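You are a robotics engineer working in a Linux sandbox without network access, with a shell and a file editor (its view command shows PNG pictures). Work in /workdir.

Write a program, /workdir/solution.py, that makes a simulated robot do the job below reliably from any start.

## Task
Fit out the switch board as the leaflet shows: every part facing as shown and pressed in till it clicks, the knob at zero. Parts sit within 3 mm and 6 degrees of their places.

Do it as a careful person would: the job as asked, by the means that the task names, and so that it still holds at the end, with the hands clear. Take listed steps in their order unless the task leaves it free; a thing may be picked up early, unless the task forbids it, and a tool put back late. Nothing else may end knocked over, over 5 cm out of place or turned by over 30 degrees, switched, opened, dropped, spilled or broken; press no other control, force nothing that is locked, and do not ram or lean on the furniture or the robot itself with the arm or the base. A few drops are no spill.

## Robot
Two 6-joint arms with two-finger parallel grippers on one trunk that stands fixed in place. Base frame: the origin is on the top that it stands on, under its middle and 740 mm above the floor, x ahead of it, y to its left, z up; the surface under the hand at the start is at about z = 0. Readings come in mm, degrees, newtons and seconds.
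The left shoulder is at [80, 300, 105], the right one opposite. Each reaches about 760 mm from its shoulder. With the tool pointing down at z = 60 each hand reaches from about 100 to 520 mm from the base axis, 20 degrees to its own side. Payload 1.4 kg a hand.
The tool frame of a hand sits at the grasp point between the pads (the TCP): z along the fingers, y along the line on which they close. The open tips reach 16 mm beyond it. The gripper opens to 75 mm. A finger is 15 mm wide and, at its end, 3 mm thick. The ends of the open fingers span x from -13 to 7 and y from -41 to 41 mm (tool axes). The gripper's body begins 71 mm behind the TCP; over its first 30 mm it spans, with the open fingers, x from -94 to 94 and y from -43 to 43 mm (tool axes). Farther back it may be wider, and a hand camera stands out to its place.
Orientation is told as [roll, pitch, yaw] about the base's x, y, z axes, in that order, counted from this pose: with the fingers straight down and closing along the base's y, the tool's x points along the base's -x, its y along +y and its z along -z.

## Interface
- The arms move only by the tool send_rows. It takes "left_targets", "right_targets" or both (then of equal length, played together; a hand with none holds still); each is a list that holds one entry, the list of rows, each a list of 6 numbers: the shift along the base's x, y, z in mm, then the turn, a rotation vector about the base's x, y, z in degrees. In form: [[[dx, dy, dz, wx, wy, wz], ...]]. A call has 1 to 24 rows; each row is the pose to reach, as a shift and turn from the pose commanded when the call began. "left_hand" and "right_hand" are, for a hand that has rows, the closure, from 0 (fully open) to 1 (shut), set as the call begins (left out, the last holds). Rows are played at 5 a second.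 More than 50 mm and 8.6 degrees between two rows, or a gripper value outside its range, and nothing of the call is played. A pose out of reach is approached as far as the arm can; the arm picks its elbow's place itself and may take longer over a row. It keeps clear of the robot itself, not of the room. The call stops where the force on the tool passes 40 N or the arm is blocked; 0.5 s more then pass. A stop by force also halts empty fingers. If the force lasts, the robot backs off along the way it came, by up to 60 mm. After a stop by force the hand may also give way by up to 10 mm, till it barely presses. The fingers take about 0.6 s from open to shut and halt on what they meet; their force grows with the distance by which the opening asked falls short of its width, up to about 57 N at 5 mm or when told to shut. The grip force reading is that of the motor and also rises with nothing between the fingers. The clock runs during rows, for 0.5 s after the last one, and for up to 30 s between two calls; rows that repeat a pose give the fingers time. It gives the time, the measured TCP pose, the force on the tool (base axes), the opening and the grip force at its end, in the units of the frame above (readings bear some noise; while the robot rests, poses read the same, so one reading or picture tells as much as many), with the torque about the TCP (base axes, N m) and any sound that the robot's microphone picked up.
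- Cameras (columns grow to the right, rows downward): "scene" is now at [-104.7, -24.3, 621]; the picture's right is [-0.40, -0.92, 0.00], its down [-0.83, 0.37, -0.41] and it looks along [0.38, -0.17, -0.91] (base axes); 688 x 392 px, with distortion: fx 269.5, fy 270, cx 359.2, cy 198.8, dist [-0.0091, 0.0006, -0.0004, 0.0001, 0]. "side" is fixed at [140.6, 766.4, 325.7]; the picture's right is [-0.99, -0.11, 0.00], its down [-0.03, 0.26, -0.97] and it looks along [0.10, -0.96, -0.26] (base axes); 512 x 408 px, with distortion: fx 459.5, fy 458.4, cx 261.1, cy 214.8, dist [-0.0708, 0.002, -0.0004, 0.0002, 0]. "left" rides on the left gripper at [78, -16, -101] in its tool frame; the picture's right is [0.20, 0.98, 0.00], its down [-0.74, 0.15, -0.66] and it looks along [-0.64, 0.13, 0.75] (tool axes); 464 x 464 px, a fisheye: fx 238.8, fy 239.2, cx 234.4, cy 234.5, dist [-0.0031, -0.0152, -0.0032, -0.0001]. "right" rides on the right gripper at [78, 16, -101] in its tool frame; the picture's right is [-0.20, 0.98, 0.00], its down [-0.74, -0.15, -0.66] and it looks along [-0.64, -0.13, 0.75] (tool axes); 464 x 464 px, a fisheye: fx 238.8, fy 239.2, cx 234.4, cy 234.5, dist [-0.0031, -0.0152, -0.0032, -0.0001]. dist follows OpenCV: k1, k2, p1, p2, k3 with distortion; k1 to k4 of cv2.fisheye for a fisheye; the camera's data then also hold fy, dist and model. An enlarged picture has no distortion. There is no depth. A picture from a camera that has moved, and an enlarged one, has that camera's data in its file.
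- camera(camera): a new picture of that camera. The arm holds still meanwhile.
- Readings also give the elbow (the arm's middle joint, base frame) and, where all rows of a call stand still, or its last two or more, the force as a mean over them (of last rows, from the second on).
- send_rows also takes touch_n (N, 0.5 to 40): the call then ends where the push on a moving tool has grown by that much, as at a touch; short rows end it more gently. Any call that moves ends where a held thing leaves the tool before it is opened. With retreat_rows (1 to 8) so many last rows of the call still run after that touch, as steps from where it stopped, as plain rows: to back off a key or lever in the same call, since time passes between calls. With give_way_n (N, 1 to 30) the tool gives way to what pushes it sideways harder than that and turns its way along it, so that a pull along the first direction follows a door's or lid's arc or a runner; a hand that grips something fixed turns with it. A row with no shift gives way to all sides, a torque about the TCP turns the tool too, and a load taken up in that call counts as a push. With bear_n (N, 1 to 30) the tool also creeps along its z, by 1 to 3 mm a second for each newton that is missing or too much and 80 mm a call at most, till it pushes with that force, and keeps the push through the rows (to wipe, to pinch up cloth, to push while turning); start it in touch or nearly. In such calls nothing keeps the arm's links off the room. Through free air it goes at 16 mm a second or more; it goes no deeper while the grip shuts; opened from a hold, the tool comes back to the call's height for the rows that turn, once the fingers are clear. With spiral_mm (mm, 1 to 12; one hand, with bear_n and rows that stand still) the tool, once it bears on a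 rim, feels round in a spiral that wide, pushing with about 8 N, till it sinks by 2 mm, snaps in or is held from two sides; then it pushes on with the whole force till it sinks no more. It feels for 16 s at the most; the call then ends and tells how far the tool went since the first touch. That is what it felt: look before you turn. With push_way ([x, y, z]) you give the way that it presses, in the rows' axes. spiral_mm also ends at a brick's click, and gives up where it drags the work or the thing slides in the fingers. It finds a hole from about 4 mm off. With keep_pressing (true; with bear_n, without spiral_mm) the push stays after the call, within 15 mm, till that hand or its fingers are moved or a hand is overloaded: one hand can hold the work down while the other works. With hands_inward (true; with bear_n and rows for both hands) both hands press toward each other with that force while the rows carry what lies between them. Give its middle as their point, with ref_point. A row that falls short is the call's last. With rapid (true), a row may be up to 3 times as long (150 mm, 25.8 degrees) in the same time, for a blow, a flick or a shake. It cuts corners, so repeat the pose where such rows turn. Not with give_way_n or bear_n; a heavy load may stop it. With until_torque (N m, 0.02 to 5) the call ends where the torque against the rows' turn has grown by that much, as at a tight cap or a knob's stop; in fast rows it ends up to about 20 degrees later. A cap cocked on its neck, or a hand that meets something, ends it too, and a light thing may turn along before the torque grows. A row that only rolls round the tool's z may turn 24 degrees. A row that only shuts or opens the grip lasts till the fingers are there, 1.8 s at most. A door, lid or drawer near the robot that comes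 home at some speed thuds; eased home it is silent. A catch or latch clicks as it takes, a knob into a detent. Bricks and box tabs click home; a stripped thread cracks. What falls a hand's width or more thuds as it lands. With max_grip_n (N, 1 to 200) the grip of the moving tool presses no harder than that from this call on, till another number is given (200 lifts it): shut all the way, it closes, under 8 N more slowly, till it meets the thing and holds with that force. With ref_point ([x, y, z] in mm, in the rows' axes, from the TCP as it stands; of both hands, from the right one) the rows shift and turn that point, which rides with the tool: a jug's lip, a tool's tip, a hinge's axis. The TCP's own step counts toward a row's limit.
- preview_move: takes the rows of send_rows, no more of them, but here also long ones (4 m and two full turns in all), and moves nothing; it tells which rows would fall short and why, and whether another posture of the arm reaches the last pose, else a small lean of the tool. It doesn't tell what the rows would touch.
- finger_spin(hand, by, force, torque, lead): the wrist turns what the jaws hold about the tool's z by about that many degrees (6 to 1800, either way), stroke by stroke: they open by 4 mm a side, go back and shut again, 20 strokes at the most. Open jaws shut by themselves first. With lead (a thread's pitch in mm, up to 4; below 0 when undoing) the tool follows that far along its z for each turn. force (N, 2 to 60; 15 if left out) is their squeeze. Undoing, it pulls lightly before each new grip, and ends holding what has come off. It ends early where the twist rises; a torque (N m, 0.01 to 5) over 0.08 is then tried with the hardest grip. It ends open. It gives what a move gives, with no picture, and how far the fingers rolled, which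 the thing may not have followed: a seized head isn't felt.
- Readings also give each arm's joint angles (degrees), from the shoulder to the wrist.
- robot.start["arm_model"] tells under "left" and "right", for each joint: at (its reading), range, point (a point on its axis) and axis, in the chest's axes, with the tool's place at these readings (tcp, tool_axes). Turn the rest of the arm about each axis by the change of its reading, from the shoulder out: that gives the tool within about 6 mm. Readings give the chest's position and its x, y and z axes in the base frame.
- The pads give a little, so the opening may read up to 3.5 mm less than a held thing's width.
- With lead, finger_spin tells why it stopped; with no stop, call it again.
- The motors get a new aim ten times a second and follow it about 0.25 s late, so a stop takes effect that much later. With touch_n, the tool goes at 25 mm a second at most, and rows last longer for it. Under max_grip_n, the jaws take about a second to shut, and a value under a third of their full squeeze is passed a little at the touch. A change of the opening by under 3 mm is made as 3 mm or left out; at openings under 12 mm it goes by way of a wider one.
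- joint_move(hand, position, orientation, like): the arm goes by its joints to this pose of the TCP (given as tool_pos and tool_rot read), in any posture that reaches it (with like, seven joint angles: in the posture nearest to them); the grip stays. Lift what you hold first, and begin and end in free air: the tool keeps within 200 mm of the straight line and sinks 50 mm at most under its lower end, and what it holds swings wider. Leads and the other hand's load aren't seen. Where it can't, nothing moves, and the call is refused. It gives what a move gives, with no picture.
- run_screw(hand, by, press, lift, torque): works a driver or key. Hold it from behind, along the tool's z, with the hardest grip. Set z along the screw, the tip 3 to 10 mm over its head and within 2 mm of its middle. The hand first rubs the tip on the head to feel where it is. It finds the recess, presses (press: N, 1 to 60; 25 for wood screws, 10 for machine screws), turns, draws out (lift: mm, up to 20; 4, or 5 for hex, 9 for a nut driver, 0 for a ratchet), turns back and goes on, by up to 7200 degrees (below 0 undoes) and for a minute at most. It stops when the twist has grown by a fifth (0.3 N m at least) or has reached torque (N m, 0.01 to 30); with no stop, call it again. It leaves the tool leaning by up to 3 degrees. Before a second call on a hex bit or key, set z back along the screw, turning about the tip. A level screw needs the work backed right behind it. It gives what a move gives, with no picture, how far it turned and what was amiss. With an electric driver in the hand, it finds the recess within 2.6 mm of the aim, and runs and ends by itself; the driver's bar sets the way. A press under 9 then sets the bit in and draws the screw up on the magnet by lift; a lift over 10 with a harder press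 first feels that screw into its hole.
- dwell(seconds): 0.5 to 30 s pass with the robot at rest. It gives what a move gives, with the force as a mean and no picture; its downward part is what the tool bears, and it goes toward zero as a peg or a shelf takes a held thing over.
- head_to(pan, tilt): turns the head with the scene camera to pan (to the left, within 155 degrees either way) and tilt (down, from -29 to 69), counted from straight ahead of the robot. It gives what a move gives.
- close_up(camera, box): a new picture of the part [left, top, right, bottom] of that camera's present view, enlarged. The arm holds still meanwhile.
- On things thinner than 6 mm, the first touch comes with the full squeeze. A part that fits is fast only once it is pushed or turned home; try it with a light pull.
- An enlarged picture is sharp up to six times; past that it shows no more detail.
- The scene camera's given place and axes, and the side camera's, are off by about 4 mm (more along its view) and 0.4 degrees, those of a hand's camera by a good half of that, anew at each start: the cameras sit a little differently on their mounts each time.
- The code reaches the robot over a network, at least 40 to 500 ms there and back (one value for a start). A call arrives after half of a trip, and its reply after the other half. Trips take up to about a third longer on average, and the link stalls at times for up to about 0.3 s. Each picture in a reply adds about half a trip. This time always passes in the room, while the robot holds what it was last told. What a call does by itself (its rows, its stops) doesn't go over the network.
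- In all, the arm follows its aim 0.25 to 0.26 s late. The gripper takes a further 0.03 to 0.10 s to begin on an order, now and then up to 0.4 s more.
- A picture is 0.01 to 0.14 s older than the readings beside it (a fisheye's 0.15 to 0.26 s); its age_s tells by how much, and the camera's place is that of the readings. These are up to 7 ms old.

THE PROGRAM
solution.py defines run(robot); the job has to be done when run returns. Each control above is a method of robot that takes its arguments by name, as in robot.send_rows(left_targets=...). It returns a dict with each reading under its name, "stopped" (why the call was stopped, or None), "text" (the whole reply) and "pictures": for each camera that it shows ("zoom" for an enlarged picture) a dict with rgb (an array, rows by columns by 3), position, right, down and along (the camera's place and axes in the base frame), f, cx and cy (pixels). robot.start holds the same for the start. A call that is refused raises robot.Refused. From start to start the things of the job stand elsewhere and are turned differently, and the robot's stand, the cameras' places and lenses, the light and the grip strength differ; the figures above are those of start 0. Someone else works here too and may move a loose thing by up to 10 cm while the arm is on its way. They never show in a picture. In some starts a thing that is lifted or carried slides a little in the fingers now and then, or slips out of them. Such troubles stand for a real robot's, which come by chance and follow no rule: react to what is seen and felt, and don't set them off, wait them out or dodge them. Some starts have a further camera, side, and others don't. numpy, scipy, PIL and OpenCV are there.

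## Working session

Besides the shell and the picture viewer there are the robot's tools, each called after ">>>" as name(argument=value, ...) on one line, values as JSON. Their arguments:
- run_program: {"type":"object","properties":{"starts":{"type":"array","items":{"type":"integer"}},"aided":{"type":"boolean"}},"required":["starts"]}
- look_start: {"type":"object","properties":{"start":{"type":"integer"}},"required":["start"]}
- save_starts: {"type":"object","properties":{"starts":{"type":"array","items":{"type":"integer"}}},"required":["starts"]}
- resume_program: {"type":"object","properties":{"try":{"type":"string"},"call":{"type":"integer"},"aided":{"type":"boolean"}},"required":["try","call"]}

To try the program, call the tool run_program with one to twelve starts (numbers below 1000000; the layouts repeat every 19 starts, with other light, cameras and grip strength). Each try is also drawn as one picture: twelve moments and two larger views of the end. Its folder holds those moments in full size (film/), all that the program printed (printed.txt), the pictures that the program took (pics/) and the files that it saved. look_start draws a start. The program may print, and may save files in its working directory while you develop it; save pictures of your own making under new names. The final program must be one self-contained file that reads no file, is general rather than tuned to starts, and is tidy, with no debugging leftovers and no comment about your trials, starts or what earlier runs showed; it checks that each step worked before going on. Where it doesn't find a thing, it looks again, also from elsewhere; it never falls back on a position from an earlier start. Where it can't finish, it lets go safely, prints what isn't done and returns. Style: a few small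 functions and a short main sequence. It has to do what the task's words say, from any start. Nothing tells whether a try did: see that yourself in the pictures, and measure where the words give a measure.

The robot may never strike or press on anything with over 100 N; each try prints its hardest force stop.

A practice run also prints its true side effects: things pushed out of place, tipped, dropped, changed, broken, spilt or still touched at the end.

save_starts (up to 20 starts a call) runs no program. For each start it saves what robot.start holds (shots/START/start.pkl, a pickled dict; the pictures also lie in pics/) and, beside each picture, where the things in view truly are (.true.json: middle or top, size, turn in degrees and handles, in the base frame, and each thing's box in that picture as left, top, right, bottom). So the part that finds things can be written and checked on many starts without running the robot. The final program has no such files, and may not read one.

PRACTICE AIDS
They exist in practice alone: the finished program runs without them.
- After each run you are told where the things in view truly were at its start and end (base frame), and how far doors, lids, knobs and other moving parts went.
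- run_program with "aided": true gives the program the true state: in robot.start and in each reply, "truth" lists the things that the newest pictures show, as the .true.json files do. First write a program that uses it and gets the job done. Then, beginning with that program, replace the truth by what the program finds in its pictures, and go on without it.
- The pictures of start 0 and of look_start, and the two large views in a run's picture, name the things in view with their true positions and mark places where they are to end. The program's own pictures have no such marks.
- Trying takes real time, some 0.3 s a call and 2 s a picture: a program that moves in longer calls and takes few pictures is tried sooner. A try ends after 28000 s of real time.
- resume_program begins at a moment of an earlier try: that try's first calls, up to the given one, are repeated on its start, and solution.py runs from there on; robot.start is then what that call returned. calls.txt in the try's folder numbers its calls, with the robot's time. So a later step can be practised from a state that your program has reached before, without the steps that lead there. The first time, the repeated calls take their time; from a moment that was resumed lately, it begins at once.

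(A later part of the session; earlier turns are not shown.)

```bash
cd /workdir && cat exp/trace.py; cat build.sh summ.sh show.py; ls runs/030_start333 runs/030_start333/film; grep -n "" runs/030_start333/printed.txt | sed -n '1,400p' | cut -c1-200 | tail -190
```

```text
import pickle
np.set_printoptions(precision=2,suppress=True,linewidth=190)
SHOTS=[]; OWN={}
def _th(things): 
    return [(t.kind,t.T,t.own and OWN.setdefault(id(t.own),(t.own,dict(rows=t.own.rows,bodies=t.own.bodies)))[1]) for t in things]
def _jpg(d):
    return dict(d,rgb=cv2.imencode('.jpg',np.asarray(d['rgb']),[cv2.IMWRITE_JPEG_QUALITY,95,cv2.IMWRITE_JPEG_SAMPLING_FACTOR,cv2.IMWRITE_JPEG_SAMPLING_FACTOR_444])[1])
_look,_examine,_select=look,examine,select
def look(hand,things,*a,**k):
    T0=hand.T; v=_look(hand,things,*a,**k); things=[t for t in things if t is not hand.held]
    print('    #%d look'%len(SHOTS),round(total_match(things),2),step_to(T0,hand.T))
    SHOTS.append(('look',_jpg(v.data),v.T,_th(things),[(t.kind,t.T) for t in v.riders],None)); return v
def examine(hand,things,*a,**k):
    T0,g0=hand.T,hand.grip; v,p=_examine(hand,things,*a,**k); things=[t for t in things if t is not hand.held]
    print('    #%d examine'%len(SHOTS),round(p.match,2),step_to(g0,hand.grip),'cam',step_to(T0,hand.T)[:3],'sq',step_to(squared(p.kind,hand.grip),hand.grip)[[1,3,5]])
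    SHOTS.append(('exam',_jpg(v.data),v.T,_th(things),[(t.kind,t.T) for t in v.riders[:3]],(p.kind,v.T@inv(hand.lens.T)@p.T))); return v,p
def select(seen,wanted):
    f=_select(seen,wanted); len(wanted)>3 and print('  SELECT',' '.join('%s:%.2f'%(t.kind[:3],s) for s,t,_ in seen if t in f),'| missing',list(Counter(wanted)-Counter(t.kind for t in f)),
      '| rest',sorted([(round(float(s),2),t.kind) for s,t,_ in seen if all(norm(t.T[:2,3]-o.T[:2,3])>12 for o in f)])[::-1][:3]); return f
_note=Hand.note
def note(self,r):
    _note(self,r); Hand.t=r.get('t',0)
    for l in r.get('text','').split('\n'):
        if l and not l.startswith(('left_','right_','t:','chest','head pan','left joints','right joints','stops so far')): print('   >>',r['t'],l)
Hand.note=note
def _wrap(cls,name,before=None,after=None):
    f=getattr(cls,name)
    def g(self,*a,**k):
        if before: before(self,*a,**k)
        r=f(self,*a,**k)
        if after: after(self,r,*a,**k)
        return r
    setattr(cls,name,g)
import sys
_wrap(Job,'miss',after=lambda s,r,h,g,t: print('   %s'%sys._getframe(2).f_code.co_name,r,t and (t.kind,round(t.match,2),t.seen)))
_wrap(Job,'fit_part',lambda s,*a: print('PART',*a,'t',Hand.t))
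_wrap(Job,'pick',lambda s,p,h,hold: print('  pick',h.side,round(lean_of(hold@DOWN)),round(yaw_of(hold)),p.T[:3,3],'opening',s.opening(p,hold)))
_wrap(Job,'set_down',lambda s,h,T: print('  relay',T[:2,3]))
_wrap(Job,'press',lambda s,*a: s.clicks or print('  press'))
_wrap(Job,'lies_in',after=lambda s,r,h,p,seat: print('   lies',r,step_to(s.box.T@seat,p.T)))
_wrap(Job,'bear_down',after=lambda s,r,h,T,p: print('   clicks',s.clicks,h.side,round(lean_of(T@DOWN)),h.force))
_wrap(Job,'survey',after=lambda s,r: print('  SURVEY',Hand.t,' '.join('%s(%.0f,%.0f,%.0f;%.0f)'%(t.kind[:3],*t.T[:3,3],yaw_of(t.T)) for t in s.things)))
_wrap(Hand,'push',after=lambda s,r,T,p,n: n and print('   push',n,r,step_to(s.T,T)[:3],s.force))
_wrap(Hand,'jaws',after=lambda s,r,w: w==0 and s.width>1 and print('   width',s.width))
_wrap(Hand,'stays_clear',after=lambda s,r,p: r or print('  NOT CLEAR',s.side))
_wrap(Hand,'relax',lambda s: print('   relax',s.force))
_init=Mishap.__init__
def _mi(self,*a): _init(self,*a); print('MISHAP',Hand.t,*a)
Mishap.__init__=_mi
_run=run
def run(robot):
    try: _run(robot)
    finally:
        pickle.dump(SHOTS,open('shots.pkl','wb')); print('END',Hand.t); print(' '*3300+'.')
#!/bin/bash
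# usage: build.sh [extra files]
cd /workdir; cat src/*.py > core.py; cat core.py "$@" > solution.py; python3 -m py_compile solution.py
#!/bin/bash
for d in runs/$1_start*; do echo "== ${d#runs/}: $(grep -E 'MISHAP|>>|clicks 0|NOT CLEAR|Not done|All parts|END|Error|relax' $d/printed.txt | grep -v 'heard: snap' | cut -c1-${2:-110} | sed 's/^ *//' | uniq -c | sed 's/^ *//; s/^1 //' | head -${3:-12} | tr '\n' '|')"; done
import sys; sys.path.insert(0,'/workdir')
from dev import *
import core as C, pickle
def thing(a):
    t=C.Thing(a[0],a[1])
    if len(a)>2 and a[2]: t.own=C.Shape(); t.own.__dict__=a[2]
    return t
def shot(s):
    tag,p,T,th,rid,held=s[:6]; p=dict(p,rgb=cv2.imdecode(p['rgb'],1)) if p['rgb'].ndim<3 else p; v=C.View(p); v.T=T; v.riders=[thing(a) for a in rid]
    return v,[thing(a) for a in th]+([thing(held)] if held else [])
if __name__=='__main__':
    S=pickle.load(open(sys.argv[1]+'/shots.pkl','rb'))
    idx=eval(sys.argv[2]) if len(sys.argv)>2 else range(len(S))
    k=float(sys.argv[3]) if len(sys.argv)>3 else 1
    ims=[]
    for i in idx:
        if i>=len(S): break
        v,th=shot(S[i]); im=draw(C,v,th if len(sys.argv)<5 else [],k=k,gamma=.7); cv2.putText(im,f'{i} {S[i][0]}',(3,14),0,.5,(255,255,0)); ims.append(im)
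    tile(ims,max(1,min(len(ims),int(1900//ims[0].shape[1]))),'pics/m1.png')
runs/030_start333:
calls.txt
film
film.png
pics
printed.txt
shots.pkl
solution.py

runs/030_start333/film:
00_0s.png
01_86s.png
02_229s.png
03_448s.png
04_710s.png
05_1006s.png
06_1233s.png
07_1708s.png
08_1811s.png
09_2033s.png
10_2320s.png
11_2577s.png
176:   >> 376.6 heard: snap
177:   push 25 True [4.55 1.03 4.89] [ 1.4 -0.4 23.4]
178:   clicks 1 right 14 [-0.3  0.2  0.5]
179:PART switch 2.5 -1 t 380.2
180:  pick left 14 180 [384.86 184.52   4.13] opening 62.25
181:    #83 look 0.74 [ 0.9   0.34 -0.14 -0.    0.07  0.38]
182:   approach [  2.13   1.44 -64.07   0.39  -0.55  -0.27] ('switch', 0.73, 203)
183:    #84 look 0.73 [-0.1  -0.3  -0.02 -0.12 -0.01 -0.21]
184:   align [-1.31  0.58 -0.07  0.06  0.12 -0.07] ('switch', 0.68, 204)
185:    #85 look 0.75 [ 0.07 -0.79  0.03  0.12 -0.16  0.11]
186:   descend [-0.15  0.1  -0.62  0.14  0.32 -0.23] ('switch', 0.74, 201)
187:   width 43.5
188:    #86 examine 0.79 [-0.35  0.09  0.09  0.29  0.11 -0.13] cam [0.18 1.   0.61] sq [ 0.09  0.29 -0.13]
189:  relay [145. -70.]
190:    #87 look 0.75 [-1.26 -0.09  0.61  0.24  0.09 -0.06]
191:    #88 examine 0.78 [-0.07 -0.02  0.09  0.15 -0.05  0.18] cam [ 0.21  0.11 -0.08] sq [0.07 0.44 0.06]
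192:   approach [  5.64  -0.86 -67.92  -0.47  -0.37   0.98] None
193:    #89 look 0.63 [ 2.21  1.42  1.31 -0.32  0.75 -0.32]
194:    #90 examine 0.68 [ 0.07 -0.01  0.01  0.05  0.2   0.03] cam [-0.03 -0.01  0.  ] sq [0.06 0.49 0.09]
195:   align [-1.27 -2.26 -0.35 -0.03 -0.75  0.45] None
196:    #91 look 0.64 [-1.08 -1.46 -1.12  0.14 -0.11  0.06]
197:  pick right 14 0 [144.71 -69.01  -0.08] opening 62.25
198:    #92 look 0.69 [-0.44  0.52 -0.65 -0.48  0.29 -0.23]
199:   approach [  2.46  -0.86 -76.37  -0.63  -0.46   0.97] ('switch', 0.6, 209)
200:    #93 look 0.79 [-0.93 -0.07  1.32  0.11  0.25  0.09]
201:   align [ 0.13 -0.16 -1.31  0.27 -0.37 -0.23] ('switch', 0.68, 204)
202:    #94 look 0.73 [-0.13 -0.31  0.16 -0.15 -0.05 -0.02]
203:   descend [ 0.2  -0.1  -0.04  0.32  0.2   0.1 ] ('switch', 0.58, 201)
204:   width 43.5
205:    #95 examine 0.69 [-0.43  0.39 -0.6  -0.28 -0.14  0.14] cam [-0.54  2.04 -0.45] sq [ 0.39 -0.28  0.14]
206:    #96 look 0.73 [-1.32  2.02  1.9  -0.41 -0.14 -0.31]
207:    #97 examine 0.75 [ 0.08 -0.02 -0.13  0.1   0.02  0.18] cam [ 0.14  0.18 -0.7 ] sq [ 0.36 -0.18  0.32]
208:   approach [ -0.4   -1.13 -21.81   0.04   1.31   0.47] ('box', 0.75, 403)
209:    #98 look 0.74 [-0.17 -1.08  1.28  0.42  0.03  0.1 ]
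210:    #99 examine 0.74 [ 0.19  0.14 -0.14 -0.19  0.23 -0.13] cam [ 0.14  1.17 -0.82] sq [ 0.5  -0.37  0.19]
211:   align [ 0.29 -0.12  0.04 -0.05 -0.32  0.13] ('box', 0.49, 349)
212:    #100 look 0.77 [ 0.61 -1.29  0.44  0.05  0.33  0.05]
213:    #101 examine 0.73 [-0.41  0.06  0.23 -0.22 -0.5  -0.11] cam [ 0.14  0.22 -0.61] sq [ 0.56 -0.59  0.08]
214:   insert [-0.81  0.21 -0.65 -0.71 -0.2  -0.13] ('box', 0.76, 359)
215:    #102 look 0.82 [-0.12  0.91  0.84  0.27 -0.05  0.04]
216:    #103 examine 0.8 [ 0.42 -0.12 -0.29  0.38  0.5   0.18] cam [ 0.17  0.22 -0.53] sq [ 0.45 -0.21  0.26]
217:   insert [0.09 0.17 9.69 0.72 0.29 0.61] ('box', 0.86, 289)
218:    #104 look 0.67 [ 0.19 -0.52  1.15  0.08  0.32  0.12]
219:   lies True [-0.06 -0.87  3.74  0.36  0.05  0.86]
220:  press
221:    #105 look 0.72 [-0.71 -0.66 -0.84  0.12 -1.09  0.14]
222:   align [ 0.94  0.56  0.86 -0.1   1.2   0.25] ('box', 0.72, 836)
223:   push 10 True [ 1.03 -0.06 -0.24] [ 1.   0.  12.1]
224:   push 15 True [ 1.94 -0.03  0.62] [ 0.1 -1.2 15.8]
225:   >> 477.4 heard: snap
226:   push 20 True [ 3.06 -0.69  2.17] [ 2.6 -0.7 21. ]
227:   clicks 1 right 14 [ 1.1 -0.9  1.1]
228:PART socket 1 -1 t 481.0
229:  pick left 14 180 [305.56 177.     4.72] opening 62.25
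230:    #106 look 0.8 [-0.33 -0.27 -1.87 -0.08  0.32  0.13]
231:   approach [  0.35   0.59 -66.44   0.85   0.05  -0.14] ('socket', 0.86, 246)
232:    #107 look 0.77 [ 0.33 -0.47  1.19 -0.01 -0.33 -0.06]
233:   align [-0.45  0.55 -0.5  -0.11  0.13 -0.05] ('socket', 0.82, 252)
234:    #108 look 0.78 [-0.17  0.15  0.39  0.33  0.17 -0.03]
235:   descend [ 0.07  0.32 -0.07 -0.36 -0.15 -0.07] ('socket', 0.84, 252)
236:   width 43.9
237:    #109 examine 0.76 [-1.04  0.23  0.6  -0.35 -0.35 -0.11] cam [-0.5  -0.48 -0.04] sq [ 0.23 -0.35 -0.11]
238:  relay [ 120. -105.]
239:   >> 509.2 stopped in row 9 (left hand): the held thing left the tool; the commanded pose is now the measured one
240:   relax [-1.6  0.6 -0.2]
241:MISHAP 510.1 the socket slipped out of the fingers
242:the socket slipped out of the fingers
243:  SELECT tra:0.72 tra:0.48 box:0.69 reg:0.71 car:0.67 lam:0.74 cov:0.69 kno:0.78 gey:0.68 pil:0.72 fus:0.54 | missing ['socket'] | rest [(0.47, 'regulator'), (0.46, 'regulator'), (0.43, 'carrier')
244:  SELECT tra:0.72 tra:0.48 reg:0.71 cov:0.69 kno:0.78 pil:0.72 fus:0.54 box:0.71 lam:0.75 gey:0.70 car:0.68 | missing ['socket'] | rest [(0.47, 'regulator'), (0.46, 'regulator'), (0.43, 'carrier')
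245:  SELECT tra:0.72 tra:0.48 reg:0.71 cov:0.69 kno:0.78 pil:0.72 box:0.71 lam:0.75 gey:0.70 car:0.68 fus:0.54 | missing ['socket'] | rest [(0.47, 'regulator'), (0.46, 'regulator'), (0.46, 'carrier')
246:    #110 look 0.77 [-3.8  -2.6   1.48 -1.98  0.81  1.18]
247:  SELECT tra:0.72 tra:0.48 reg:0.71 cov:0.69 kno:0.78 pil:0.72 box:0.71 lam:0.75 gey:0.70 car:0.68 fus:0.54 | missing ['socket'] | rest [(0.47, 'regulator'), (0.46, 'regulator'), (0.46, 'carrier')
248:    #111 look 0.69 [-1.11  3.17  0.72  1.86  0.64  0.16]
249:  SELECT tra:0.72 tra:0.48 reg:0.71 cov:0.69 kno:0.78 pil:0.72 box:0.71 lam:0.75 gey:0.70 car:0.68 fus:0.54 | missing ['socket'] | rest [(0.62, 'carrier'), (0.48, 'fuse'), (0.48, 'fuse')]
250:    #112 look 0.74 [ 0.34  1.84 -3.3   0.93  0.17  0.55]
251:  SELECT tra:0.72 tra:0.48 reg:0.71 cov:0.69 kno:0.78 pil:0.72 box:0.71 lam:0.75 gey:0.70 car:0.68 fus:0.62 | missing ['socket'] | rest [(0.62, 'carrier'), (0.48, 'fuse'), (0.48, 'fuse')]
252:    #113 look 0.75 [-0.03  2.96  1.13  1.91 -0.02  0.8 ]
253:  SELECT tra:0.72 tra:0.48 reg:0.71 cov:0.69 kno:0.78 pil:0.72 box:0.71 lam:0.75 gey:0.70 car:0.68 fus:0.62 | missing ['socket'] | rest [(0.62, 'carrier'), (0.48, 'fuse'), (0.48, 'fuse')]
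254:    #114 look 0.71 [ 0.96 -4.56 -0.33 -1.08  1.11  0.25]
255:  SELECT tra:0.72 tra:0.48 reg:0.71 cov:0.69 kno:0.78 pil:0.72 box:0.71 lam:0.75 gey:0.70 car:0.68 fus:0.62 | missing ['socket'] | rest [(0.62, 'carrier'), (0.48, 'fuse'), (0.48, 'fuse')]
256:    #115 look 0.7 [-0.28 -0.92 -2.94 -0.85 -0.42  0.03]
257:  SELECT tra:0.72 tra:0.48 reg:0.71 cov:0.69 kno:0.78 pil:0.72 box:0.71 lam:0.75 gey:0.70 car:0.68 fus:0.62 | missing ['socket'] | rest [(0.62, 'carrier'), (0.48, 'fuse'), (0.48, 'fuse')]
258:MISHAP 818.0 not found: socket
259:not found: socket
260:  SELECT tra:0.72 tra:0.47 box:0.70 lam:0.74 reg:0.68 gey:0.68 pil:0.71 fus:0.50 car:0.67 cov:0.69 kno:0.78 | missing ['socket'] | rest [(0.47, 'regulator'), (0.46, 'regulator'), (0.42, 'carrier')
261:  SELECT tra:0.47 pil:0.71 cov:0.69 kno:0.78 tra:0.73 box:0.70 gey:0.70 lam:0.74 fus:0.52 car:0.68 reg:0.70 | missing ['socket'] | rest [(0.47, 'regulator'), (0.46, 'regulator'), (0.46, 'carrier')
262:  SELECT tra:0.47 cov:0.69 tra:0.73 box:0.70 gey:0.70 lam:0.74 car:0.68 reg:0.70 pil:0.72 fus:0.54 kno:0.78 | missing ['socket'] | rest [(0.47, 'regulator'), (0.46, 'regulator'), (0.46, 'carrier')
263:    #116 look 0.77 [-3.84 -2.12  1.55 -1.85  0.47  1.21]
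264:  SELECT tra:0.47 cov:0.69 tra:0.73 box:0.70 gey:0.70 lam:0.74 car:0.68 reg:0.70 pil:0.72 fus:0.54 kno:0.78 | missing ['socket'] | rest [(0.47, 'regulator'), (0.46, 'regulator'), (0.46, 'carrier')
265:    #117 look 0.7 [-1.79  3.25  1.03  1.85  1.06  0.09]
266:  SELECT tra:0.47 cov:0.69 tra:0.73 box:0.70 gey:0.70 lam:0.74 car:0.68 reg:0.70 pil:0.72 fus:0.54 kno:0.78 | missing ['socket'] | rest [(0.47, 'regulator'), (0.46, 'regulator'), (0.46, 'fuse')]
267:    #118 look 0.75 [ 1.21  1.4  -4.01  0.89 -0.11  0.56]
268:  SELECT tra:0.47 cov:0.69 tra:0.73 box:0.70 gey:0.70 lam:0.74 car:0.68 reg:0.70 pil:0.72 kno:0.78 fus:0.63 | missing ['socket'] | rest [(0.47, 'regulator'), (0.46, 'regulator'), (0.46, 'fuse')]
269:    #119 look 0.75 [0.32 3.76 1.06 2.38 0.38 0.88]
270:  SELECT tra:0.47 cov:0.69 tra:0.73 box:0.70 gey:0.70 lam:0.74 car:0.68 reg:0.70 pil:0.72 kno:0.78 fus:0.63 | missing ['socket'] | rest [(0.47, 'regulator'), (0.46, 'regulator'), (0.46, 'fuse')]
271:    #120 look 0.68 [-0.1  -4.35 -0.21 -1.33  0.77  0.36]
272:  SELECT tra:0.47 cov:0.69 tra:0.73 box:0.70 gey:0.70 lam:0.74 car:0.68 reg:0.70 pil:0.72 kno:0.78 fus:0.63 | missing ['socket'] | rest [(0.5, 'carrier'), (0.47, 'regulator'), (0.46, 'regulator')]
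273:    #121 look 0.69 [ 0.71 -1.48 -2.72 -0.92 -0.53 -0.03]
274:  SELECT tra:0.47 cov:0.69 tra:0.73 box:0.70 gey:0.70 lam:0.74 car:0.68 reg:0.70 pil:0.72 kno:0.78 fus:0.63 | missing ['socket'] | rest [(0.53, 'box'), (0.5, 'carrier'), (0.47, 'regulator')]
275:MISHAP 1115.9 not found: socket
276:not found: socket
277:  SELECT tra:0.69 tra:0.47 box:0.69 kno:0.78 reg:0.66 gey:0.68 pil:0.70 fus:0.50 car:0.66 lam:0.75 cov:0.68 | missing ['socket'] | rest [(0.47, 'regulator'), (0.44, 'regulator'), (0.42, 'carrier')
278:  SELECT tra:0.47 kno:0.78 pil:0.70 lam:0.75 cov:0.68 tra:0.73 box:0.70 gey:0.70 fus:0.52 reg:0.70 car:0.68 | missing ['socket'] | rest [(0.47, 'regulator'), (0.44, 'regulator'), (0.44, 'carrier')
279:  SELECT tra:0.47 lam:0.75 cov:0.68 tra:0.73 gey:0.70 reg:0.70 car:0.68 kno:0.79 pil:0.72 fus:0.54 box:0.70 | missing ['socket'] | rest [(0.47, 'regulator'), (0.46, 'carrier'), (0.45, 'carrier')]
280:    #122 look 0.76 [-2.45 -1.65  2.56 -1.81  0.62  0.94]
281:  SELECT tra:0.47 lam:0.75 cov:0.68 tra:0.73 gey:0.70 reg:0.70 car:0.68 kno:0.79 pil:0.72 fus:0.54 box:0.70 | missing ['socket'] | rest [(0.47, 'regulator'), (0.46, 'carrier'), (0.45, 'carrier')]
282:    #123 look 0.7 [-2.66  3.59  0.15  2.18  0.96  0.35]
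283:  SELECT tra:0.47 lam:0.75 cov:0.68 tra:0.73 gey:0.70 reg:0.70 car:0.68 kno:0.79 pil:0.72 fus:0.54 box:0.70 | missing ['socket'] | rest [(0.47, 'regulator'), (0.47, 'fuse'), (0.47, 'fuse')]
284:    #124 look 0.75 [ 1.81  1.67 -3.96  0.65 -0.02  0.66]
285:  SELECT tra:0.47 lam:0.75 cov:0.68 tra:0.73 gey:0.70 reg:0.70 car:0.68 kno:0.79 pil:0.72 box:0.70 fus:0.63 | missing ['socket'] | rest [(0.47, 'regulator'), (0.47, 'fuse'), (0.47, 'fuse')]
286:    #125 look 0.75 [-1.37  4.4   1.46  2.23  0.18  0.81]
287:  SELECT tra:0.47 lam:0.75 cov:0.68 tra:0.73 gey:0.70 reg:0.70 car:0.68 kno:0.79 pil:0.72 box:0.70 fus:0.63 | missing ['socket'] | rest [(0.47, 'regulator'), (0.47, 'fuse'), (0.47, 'fuse')]
288:    #126 look 0.7 [ 1.41 -4.39 -0.47 -1.2   1.    0.42]
289:  SELECT tra:0.47 lam:0.75 cov:0.68 tra:0.73 gey:0.70 reg:0.70 car:0.68 kno:0.79 pil:0.72 box:0.70 fus:0.63 | missing ['socket'] | rest [(0.47, 'regulator'), (0.47, 'fuse'), (0.47, 'fuse')]
290:    #127 look 0.69 [ 0.82 -0.68 -3.13 -0.91 -0.65 -0.03]
291:  SELECT tra:0.47 lam:0.75 cov:0.68 tra:0.73 gey:0.70 reg:0.70 car:0.68 kno:0.79 pil:0.72 box:0.70 fus:0.63 | missing ['socket'] | rest [(0.47, 'regulator'), (0.47, 'fuse'), (0.47, 'fuse')]
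292:MISHAP 1388.3 not found: socket
293:not found: socket
294:  SELECT tra:0.70 tra:0.47 box:0.69 reg:0.70 gey:0.68 pil:0.70 fus:0.51 car:0.67 lam:0.74 cov:0.69 kno:0.78 | missing ['socket'] | rest [(0.47, 'regulator'), (0.46, 'regulator'), (0.41, 'carrier')
295:  SELECT tra:0.47 pil:0.70 cov:0.69 kno:0.78 tra:0.72 box:0.69 lam:0.75 fus:0.52 reg:0.71 gey:0.69 car:0.69 | missing ['socket'] | rest [(0.47, 'regulator'), (0.46, 'regulator'), (0.46, 'carrier')
296:  SELECT tra:0.47 cov:0.69 tra:0.72 box:0.69 lam:0.75 reg:0.71 gey:0.69 car:0.69 pil:0.72 fus:0.54 kno:0.79 | missing ['socket'] | rest [(0.47, 'regulator'), (0.46, 'regulator'), (0.46, 'carrier')
297:    #128 look 0.76 [-3.03 -2.13  2.55 -1.8   0.43  1.07]
298:  SELECT tra:0.47 cov:0.69 tra:0.72 box:0.69 lam:0.75 reg:0.71 gey:0.69 car:0.69 pil:0.72 fus:0.54 kno:0.79 | missing ['socket'] | rest [(0.47, 'regulator'), (0.46, 'regulator'), (0.46, 'carrier')
299:    #129 look 0.71 [-1.49  3.81  0.07  1.98  1.12  0.28]
300:  SELECT tra:0.47 cov:0.69 tra:0.72 box:0.69 lam:0.75 reg:0.71 gey:0.69 car:0.69 pil:0.72 fus:0.54 kno:0.79 | missing ['socket'] | rest [(0.48, 'fuse'), (0.47, 'regulator'), (0.47, 'fuse')]
301:    #130 look 0.75 [ 0.85  0.84 -3.8   0.79 -0.11  0.84]
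302:  SELECT tra:0.47 cov:0.69 tra:0.72 box:0.69 lam:0.75 reg:0.71 gey:0.69 car:0.69 pil:0.72 kno:0.79 fus:0.62 | missing ['socket'] | rest [(0.48, 'fuse'), (0.47, 'regulator'), (0.47, 'fuse')]
303:    #131 look 0.76 [-0.05  4.44  1.25  2.3   0.37  0.79]
304:  SELECT tra:0.47 cov:0.69 tra:0.72 box:0.69 lam:0.75 reg:0.71 gey:0.69 car:0.69 pil:0.72 kno:0.79 fus:0.62 | missing ['socket'] | rest [(0.48, 'fuse'), (0.47, 'regulator'), (0.47, 'fuse')]
305:    #132 look 0.7 [ 1.23 -5.1  -0.26 -1.24  0.93  0.36]
306:  SELECT tra:0.47 cov:0.69 tra:0.72 box:0.69 lam:0.75 reg:0.71 gey:0.69 car:0.69 pil:0.72 kno:0.79 fus:0.62 | missing ['socket'] | rest [(0.49, 'carrier'), (0.49, 'carrier'), (0.48, 'fuse')]
307:    #133 look 0.69 [ 0.23 -1.51 -3.28 -0.91 -0.79  0.12]
308:  SELECT tra:0.47 cov:0.69 tra:0.72 box:0.69 lam:0.75 reg:0.71 gey:0.69 car:0.69 pil:0.72 kno:0.79 fus:0.62 | missing ['socket'] | rest [(0.49, 'carrier'), (0.49, 'carrier'), (0.48, 'fuse')]
309:MISHAP 1683.3 not found: socket
310:not found: socket
311:  SELECT tra:0.68 tra:0.47 box:0.70 kno:0.78 reg:0.64 gey:0.68 pil:0.70 fus:0.50 car:0.66 lam:0.75 cov:0.69 | missing ['socket'] | rest [(0.48, 'regulator'), (0.45, 'regulator'), (0.42, 'carrier')
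312:  SELECT tra:0.47 kno:0.78 pil:0.70 cov:0.69 tra:0.71 box:0.70 lam:0.75 car:0.68 fus:0.51 reg:0.72 gey:0.69 | missing ['socket'] | rest [(0.48, 'regulator'), (0.47, 'carrier'), (0.47, 'carrier')]
313:  SELECT tra:0.47 cov:0.69 tra:0.71 box:0.70 lam:0.75 car:0.68 reg:0.72 gey:0.69 pil:0.72 fus:0.54 kno:0.79 | missing ['socket'] | rest [(0.48, 'regulator'), (0.47, 'carrier'), (0.47, 'carrier')]
314:    #134 look 0.77 [-2.79 -1.56  1.65 -1.85  0.59  1.08]
315:  SELECT tra:0.47 cov:0.69 tra:0.71 box:0.70 lam:0.75 car:0.68 reg:0.72 gey:0.69 pil:0.72 fus:0.54 kno:0.79 | missing ['socket'] | rest [(0.48, 'regulator'), (0.47, 'carrier'), (0.47, 'carrier')]
316:    #135 look 0.69 [-2.29  2.89  0.85  1.92  0.97  0.39]
317:  SELECT tra:0.47 cov:0.69 tra:0.71 box:0.70 lam:0.75 car:0.68 reg:0.72 gey:0.69 pil:0.72 fus:0.54 kno:0.79 | missing ['socket'] | rest [(0.48, 'regulator'), (0.47, 'fuse'), (0.47, 'fuse')]
318:    #136 look 0.76 [ 1.22  1.12 -3.36  0.8  -0.12  0.34]
319:  SELECT tra:0.47 cov:0.69 tra:0.71 box:0.70 lam:0.75 car:0.68 reg:0.72 gey:0.69 pil:0.72 kno:0.79 fus:0.64 | missing ['socket'] | rest [(0.48, 'regulator'), (0.47, 'fuse'), (0.47, 'fuse')]
320:    #137 look 0.75 [-0.41  4.14  1.23  2.35  0.44  0.78]
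321:  SELECT tra:0.47 cov:0.69 tra:0.71 box:0.70 lam:0.75 car:0.68 reg:0.72 gey:0.69 pil:0.72 kno:0.79 fus:0.64 | missing ['socket'] | rest [(0.48, 'regulator'), (0.47, 'fuse'), (0.47, 'fuse')]
322:    #138 look 0.7 [ 1.19 -4.12 -0.39 -1.34  0.79  0.34]
323:  SELECT tra:0.47 cov:0.69 tra:0.71 box:0.70 lam:0.75 car:0.68 reg:0.72 gey:0.69 pil:0.72 kno:0.79 fus:0.64 | missing ['socket'] | rest [(0.51, 'carrier'), (0.49, 'carrier'), (0.48, 'regulator')]
324:    #139 look 0.69 [ 0.12 -1.69 -3.34 -0.84 -0.56  0.08]
325:  SELECT tra:0.47 cov:0.69 tra:0.71 box:0.70 lam:0.75 car:0.68 reg:0.72 gey:0.69 pil:0.72 kno:0.79 fus:0.64 | missing ['socket'] | rest [(0.51, 'carrier'), (0.49, 'carrier'), (0.48, 'regulator')]
326:MISHAP 1983.0 not found: socket
327:not found: socket
328:  SELECT tra:0.69 tra:0.47 box:0.69 lam:0.74 reg:0.71 gey:0.68 pil:0.71 fus:0.51 car:0.67 cov:0.69 kno:0.77 | missing ['socket'] | rest [(0.46, 'regulator'), (0.43, 'regulator'), (0.41, 'carrier')
329:  SELECT tra:0.47 pil:0.71 cov:0.69 kno:0.77 tra:0.72 box:0.70 lam:0.75 gey:0.70 fus:0.51 car:0.70 reg:0.72 | missing ['socket'] | rest [(0.46, 'regulator'), (0.46, 'carrier'), (0.46, 'carrier')]
330:  SELECT tra:0.47 cov:0.69 tra:0.72 box:0.70 lam:0.75 gey:0.70 car:0.70 reg:0.72 kno:0.78 pil:0.71 fus:0.55 | missing ['socket'] | rest [(0.48, 'carrier'), (0.46, 'regulator'), (0.46, 'carrier')]
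331:    #140 look 0.77 [-3.06 -2.1   1.48 -1.76  0.51  1.22]
332:  SELECT tra:0.47 cov:0.69 tra:0.72 box:0.70 lam:0.75 gey:0.70 car:0.70 reg:0.72 kno:0.78 pil:0.71 fus:0.55 | missing ['socket'] | rest [(0.48, 'carrier'), (0.46, 'regulator'), (0.46, 'carrier')]
333:    #141 look 0.71 [-1.48  3.3   1.02  1.9   1.08  0.19]
334:  SELECT tra:0.47 cov:0.69 tra:0.72 box:0.70 lam:0.75 gey:0.70 car:0.70 reg:0.72 kno:0.78 pil:0.71 fus:0.55 | missing ['socket'] | rest [(0.68, 'carrier'), (0.48, 'fuse'), (0.48, 'carrier')]
335:    #142 look 0.74 [ 0.61  1.98 -4.07  0.85 -0.23  0.34]
336:  SELECT tra:0.47 cov:0.69 tra:0.72 box:0.70 lam:0.75 gey:0.70 car:0.70 reg:0.72 kno:0.78 pil:0.71 fus:0.64 | missing ['socket'] | rest [(0.68, 'carrier'), (0.48, 'fuse'), (0.48, 'carrier')]
337:    #143 look 0.75 [-0.48  4.17  1.26  2.34  0.34  0.78]
338:  SELECT tra:0.47 cov:0.69 tra:0.72 box:0.70 lam:0.75 gey:0.70 car:0.70 reg:0.72 kno:0.78 pil:0.71 fus:0.64 | missing ['socket'] | rest [(0.68, 'carrier'), (0.48, 'fuse'), (0.48, 'carrier')]
339:    #144 look 0.69 [ 1.71 -4.   -0.16 -1.27  0.71  0.34]
340:  SELECT tra:0.47 cov:0.69 tra:0.72 box:0.70 lam:0.75 gey:0.70 car:0.70 reg:0.72 kno:0.78 pil:0.71 fus:0.64 | missing ['socket'] | rest [(0.68, 'carrier'), (0.5, 'carrier'), (0.5, 'carrier')]
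341:    #145 look 0.69 [ 0.18 -1.53 -3.18 -0.92 -0.5   0.15]
342:  SELECT tra:0.47 cov:0.69 tra:0.72 box:0.70 lam:0.75 gey:0.70 car:0.70 reg:0.72 kno:0.78 pil:0.71 fus:0.64 | missing ['socket'] | rest [(0.68, 'carrier'), (0.5, 'carrier'), (0.5, 'carrier')]
343:MISHAP 2273.2 not found: socket
344:not found: socket
345:  SELECT tra:0.71 tra:0.47 box:0.70 reg:0.70 gey:0.68 pil:0.70 fus:0.51 car:0.66 lam:0.73 cov:0.69 kno:0.78 | missing ['socket'] | rest [(0.46, 'regulator'), (0.44, 'regulator'), (0.39, 'carrier')
346:  SELECT tra:0.47 pil:0.70 cov:0.69 kno:0.78 tra:0.73 box:0.70 car:0.67 lam:0.74 fus:0.51 gey:0.69 reg:0.70 | missing ['socket'] | rest [(0.46, 'regulator'), (0.46, 'carrier'), (0.44, 'regulator')
347:  SELECT tra:0.47 cov:0.69 kno:0.78 tra:0.73 box:0.70 car:0.67 lam:0.74 gey:0.69 reg:0.70 pil:0.72 fus:0.55 | missing ['socket'] | rest [(0.46, 'regulator'), (0.46, 'carrier'), (0.46, 'carrier')]
348:    #146 look 0.76 [-1.74 -1.68  2.82 -1.8   0.72  0.99]
349:  SELECT tra:0.47 cov:0.69 kno:0.78 tra:0.73 box:0.70 car:0.67 lam:0.74 gey:0.69 reg:0.70 pil:0.72 fus:0.55 | missing ['socket'] | rest [(0.46, 'regulator'), (0.46, 'carrier'), (0.46, 'carrier')]
350:    #147 look 0.68 [-3.3   3.6   0.03  1.92  0.84  0.44]
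351:  SELECT tra:0.47 cov:0.69 kno:0.78 tra:0.73 box:0.70 car:0.67 lam:0.74 gey:0.69 reg:0.70 pil:0.72 fus:0.55 | missing ['socket'] | rest [(0.48, 'fuse'), (0.48, 'fuse'), (0.46, 'regulator')]
352:    #148 look 0.75 [ 1.4   1.34 -4.18  0.89 -0.    0.31]
353:  SELECT tra:0.47 cov:0.69 kno:0.78 tra:0.73 box:0.70 car:0.67 lam:0.74 gey:0.69 reg:0.70 pil:0.72 fus:0.62 | missing ['socket'] | rest [(0.48, 'fuse'), (0.48, 'fuse'), (0.46, 'regulator')]
354:    #149 look 0.75 [-0.37  3.85  1.34  2.4   0.34  0.92]
355:  SELECT tra:0.47 cov:0.69 kno:0.78 tra:0.73 box:0.70 car:0.67 lam:0.74 gey:0.69 reg:0.70 pil:0.72 fus:0.62 | missing ['socket'] | rest [(0.48, 'fuse'), (0.48, 'fuse'), (0.48, 'carrier')]
356:    #150 look 0.69 [ 1.55 -4.89 -0.29 -1.33  0.86  0.14]
357:  SELECT tra:0.47 cov:0.69 kno:0.78 tra:0.73 box:0.70 car:0.67 lam:0.74 gey:0.69 reg:0.70 pil:0.72 fus:0.62 | missing ['socket'] | rest [(0.52, 'carrier'), (0.48, 'fuse'), (0.48, 'fuse')]
358:    #151 look 0.69 [-0.4  -2.   -2.81 -0.8  -0.67  0.09]
359:  SELECT tra:0.47 cov:0.69 kno:0.78 tra:0.73 box:0.70 car:0.67 lam:0.74 gey:0.69 reg:0.70 pil:0.72 fus:0.62 | missing ['socket'] | rest [(0.52, 'carrier'), (0.48, 'fuse'), (0.48, 'fuse')]
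360:MISHAP 2552.8 not found: socket
361:not found: socket
362:MISHAP 2552.8 too many setbacks
363:Not done: socket, regulator, geyser, pilot, fuse, cover, carrier, knob, lamp
364:END 2576.7
365:                                                                                                                                                                                                    
```

```bash
cd /workdir && python3 show.py runs/030_start333 "[110,111,112,114,115]" 1.3 raw; ls runs/030_start333/pics | head -5; ls runs/030_start333/pics | wc -l; sed -n '1,400p' runs/030_start333/calls.txt | awk '$0 ~ /50[0-9]\.[0-9]/' | cut -c1-200 | head
```

```text
000_left.json
000_left.png
000_right.json
000_right.png
000_scene.json
660
291 501.1 s send_rows
292 501.2 s camera
293 503.6 s send_rows
294 505.7 s send_rows
295 505.9 s close_up
296 509.2 s send_rows
```

View /workdir/pics/m1.png

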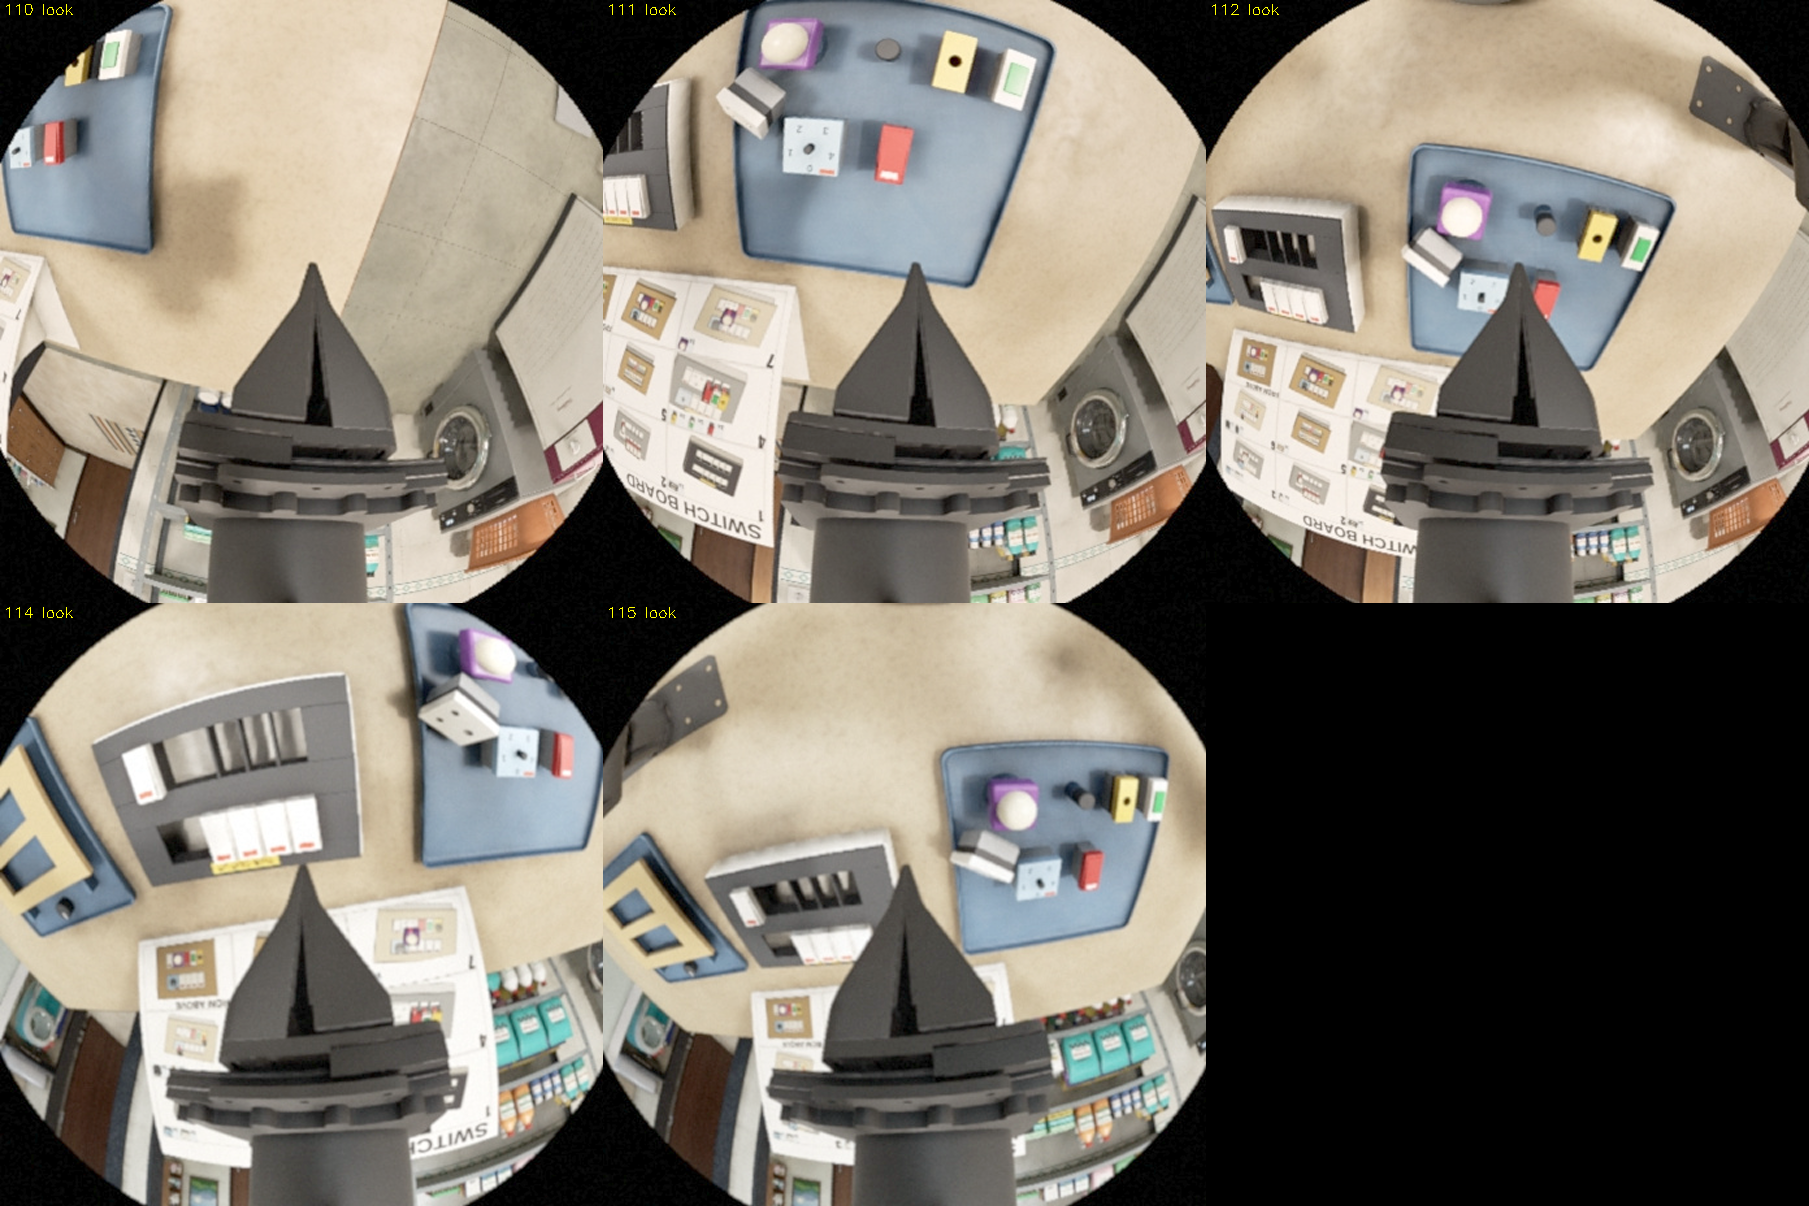

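```bash
cd /workdir && grep -n "SURVEY" runs/030_start328/printed.txt | cut -c1-420; awk '/PART carrier/,/PART knob/' runs/030_start328/printed.txt | cut -c1-170; cat /tmp/kn.py; python3 /tmp/kn.py runs/030_start328 carrier | tail -30
```

```text
5:  SURVEY 56.9 box(305,-137,-0;-91) tra(301,145,-0;90) tra(291,-401,-0;80) pil(221,237,4;-90) soc(302,227,4;-90) swi(383,56,4;-91) kno(390,-422,4;-99) gey(303,164,4;-89) car(222,144,6;-90) fus(221,193,4;-90) reg(303,101,4;-91) swi(382,234,4;-91) swi(382,101,4;-89) cov(273,-401,24;-100) swi(382,146,4;-90) lam(222,74,6;-89) swi(382,191,4;-90)
PART carrier -2.5 -1 t 1012.1
  pick right 14 -40 [221.9  143.96   5.95] opening 34.9
    #294 look 0.76 [ 0.59  0.21 -2.14  0.1   0.41  0.44]
   approach [  2.38  -1.23 -68.74  -0.31  -0.51  -1.28] ('carrier', 0.74, 53)
    #295 look 0.77 [ 0.71 -0.88 -0.91  0.01 -0.   -0.13]
   align [-1.82  1.17  0.92 -0.09 -0.13  0.21] ('carrier', 0.73, 60)
    #296 look 0.72 [ 0.7   0.37  1.33  0.16 -0.12  0.11]
   descend [-0.28 -0.69 -1.64 -0.11  0.03 -0.46] ('carrier', 0.72, 61)
   width 15.6
    #297 examine 0.92 [-1.98  0.16 -0.98  0.29 -1.73 -0.1 ] cam [ 0.05  0.02 -0.53] sq [ 0.16  0.3  -0.06]
    #298 look 0.65 [-3.43 -1.38  0.8  -0.17  0.09 -0.16]
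    #299 examine 0.89 [ 0.25  0.1  -0.37 -0.09  0.16  0.02] cam [ 0.56  0.58 -0.51] sq [ 0.27  0.2  -0.05]
   approach [  3.09  -1.19 -26.7   -0.39   0.16  -0.73] ('box', 0.68, 503)
    #300 look 0.66 [ 1.22 -1.45  0.56  0.34  0.16 -0.18]
    #301 examine 0.85 [-0.08 -0.04  0.46 -0.06  0.64  0.02] cam [ 0.15 -0.01 -0.5 ] sq [ 0.23  0.14 -0.03]
   align [-1.5  -0.11 -0.22  0.01 -0.4  -0.03] ('box', 0.66, 476)
    #302 look 0.66 [ 0.13 -0.01  0.85  0.08  0.04  0.03]
    #303 examine 0.88 [ 0.03  0.04  0.02 -0.03  0.14  0.02] cam [-0.09 -0.03 -0.63] sq [ 0.26  0.11 -0.03]
   align [ 0.01  0.07  0.01  0.01 -0.17  0.03] ('box', 0.66, 476)
    #304 look 0.66 [-0.05  0.15  0.17  0.03  0.07 -0.02]
    #305 examine 0.89 [ 0.09  0.01 -0.12 -0.02  0.04  0.04] cam [-0.14 -0.1  -0.66] sq [ 0.27  0.08 -0.02]
   insert [-0.48 -0.65 -1.3  -0.02 -0.1  -0.  ] ('box', 0.66, 459)
    #306 look 0.68 [ 0.64  0.09  0.91  0.17 -0.   -0.02]
    #307 examine 0.95 [-0.06 -0.04  0.04 -0.03 -0.09  0.02] cam [-0.06 -0.06 -0.32] sq [ 0.24  0.04 -0.01]
   insert [-0.26 -0.63  3.32 -0.43  0.08  0.05] ('box', 0.65, 386)
   push 10 True [ 0.51  0.44 -2.17] [ 1.9  1.  14.9]
   >> 1045.8 heard: snap
   push 15 True [0.62 0.77 2.32] [ 2.4 -0.2 15.7]
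   clicks 1 right 13 [ 0.4 -1.4 -1.8]
PART knob 2 1 t 1051.4
import sys; sys.path.insert(0,'/tmp')
from replay import *
d=sys.argv[1]; kind=sys.argv[2]
S=pickle.load(open(d+'/shots.pkl','rb'))
last=None
for i,s in enumerate(S):
    if s[0]!='look': continue
    k=[a for a in s[3] if a[0]==kind]
    if k and (last is None or C.norm(k[0][1][:3,3]-last)>0.7):
        last=k[0][1][:3,3]; print(i,last,round(C.lean_of(k[0][1]),1),[ (a[1][:3,3].round(1).tolist(),round(C.yaw_of(a[1]),1),round(C.lean_of(a[1]),1)) for a in s[3] if a[0]=='tray'])
0 [222.6 145.2   6. ] 0.0 [([298.3, 144.4, 0.0], np.float64(89.7), np.float64(0.0)), ([291.4, -400.9, -0.3], np.float64(80.0), np.float64(0.2))]
1 [221.6 143.5   6. ] 0.0 [([300.8, 144.9, -0.3], np.float64(90.3), np.float64(0.0)), ([291.4, -400.9, -0.3], np.float64(80.0), np.float64(0.2))]
19 [220.6 143.9   6. ] 0.0 [([301.5, 148.3, -0.5], np.float64(91.1), np.float64(0.1)), ([290.5, -401.3, -0.5], np.float64(80.9), np.float64(0.2))]
61 [222.4 144.    6. ] 0.0 [([299.1, 146.4, -1.3], np.float64(90.9), np.float64(0.4)), ([291.3, -401.4, -2.2], np.float64(78.9), np.float64(0.5))]
91 [221.4 144.3   5.9] 0.0 [([302.1, 144.3, -2.3], np.float64(90.2), np.float64(0.7)), ([291.3, -401.4, -2.2], np.float64(78.9), np.float64(0.5))]
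115 [220.9 143.2   6.1] 0.0 [([302.0, 147.3, -2.4], np.float64(90.0), np.float64(0.5)), ([290.7, -400.6, -2.2], np.float64(79.6), np.float64(0.4))]
124 [222.1 144.5   6.2] 0.0 [([301.8, 144.9, -2.5], np.float64(90.4), np.float64(0.5)), ([291.3, -402.5, -2.0], np.float64(80.5), np.float64(0.5))]
140 [223.1 144.6   6.1] 0.0 [([301.9, 145.1, -3.2], np.float64(90.0), np.float64(0.2)), ([292.8, -404.3, -2.1], np.float64(80.6), np.float64(0.4))]
149 [223.8 144.7   6.2] 0.0 [([300.4, 146.8, -3.0], np.float64(90.4), np.float64(0.1)), ([292.5, -403.9, -2.1], np.float64(80.3), np.float64(0.4))]
161 [222.1 144.7   6.2] 0.0 [([302.0, 145.0, -3.1], np.float64(89.5), np.float64(0.1)), ([292.5, -403.8, -2.1], np.float64(80.2), np.float64(0.4))]
183 [221.7 143.7   6.2] 0.0 [([301.9, 144.0, -3.2], np.float64(89.9), np.float64(0.0)), ([292.3, -404.8, -2.1], np.float64(80.1), np.float64(0.4))]
294 [222.8 143.3   6. ] 0.0 [([299.7, 143.7, -3.4], np.float64(89.3), np.float64(0.2)), ([292.9, -403.4, -1.7], np.float64(79.4), np.float64(0.4))]
```

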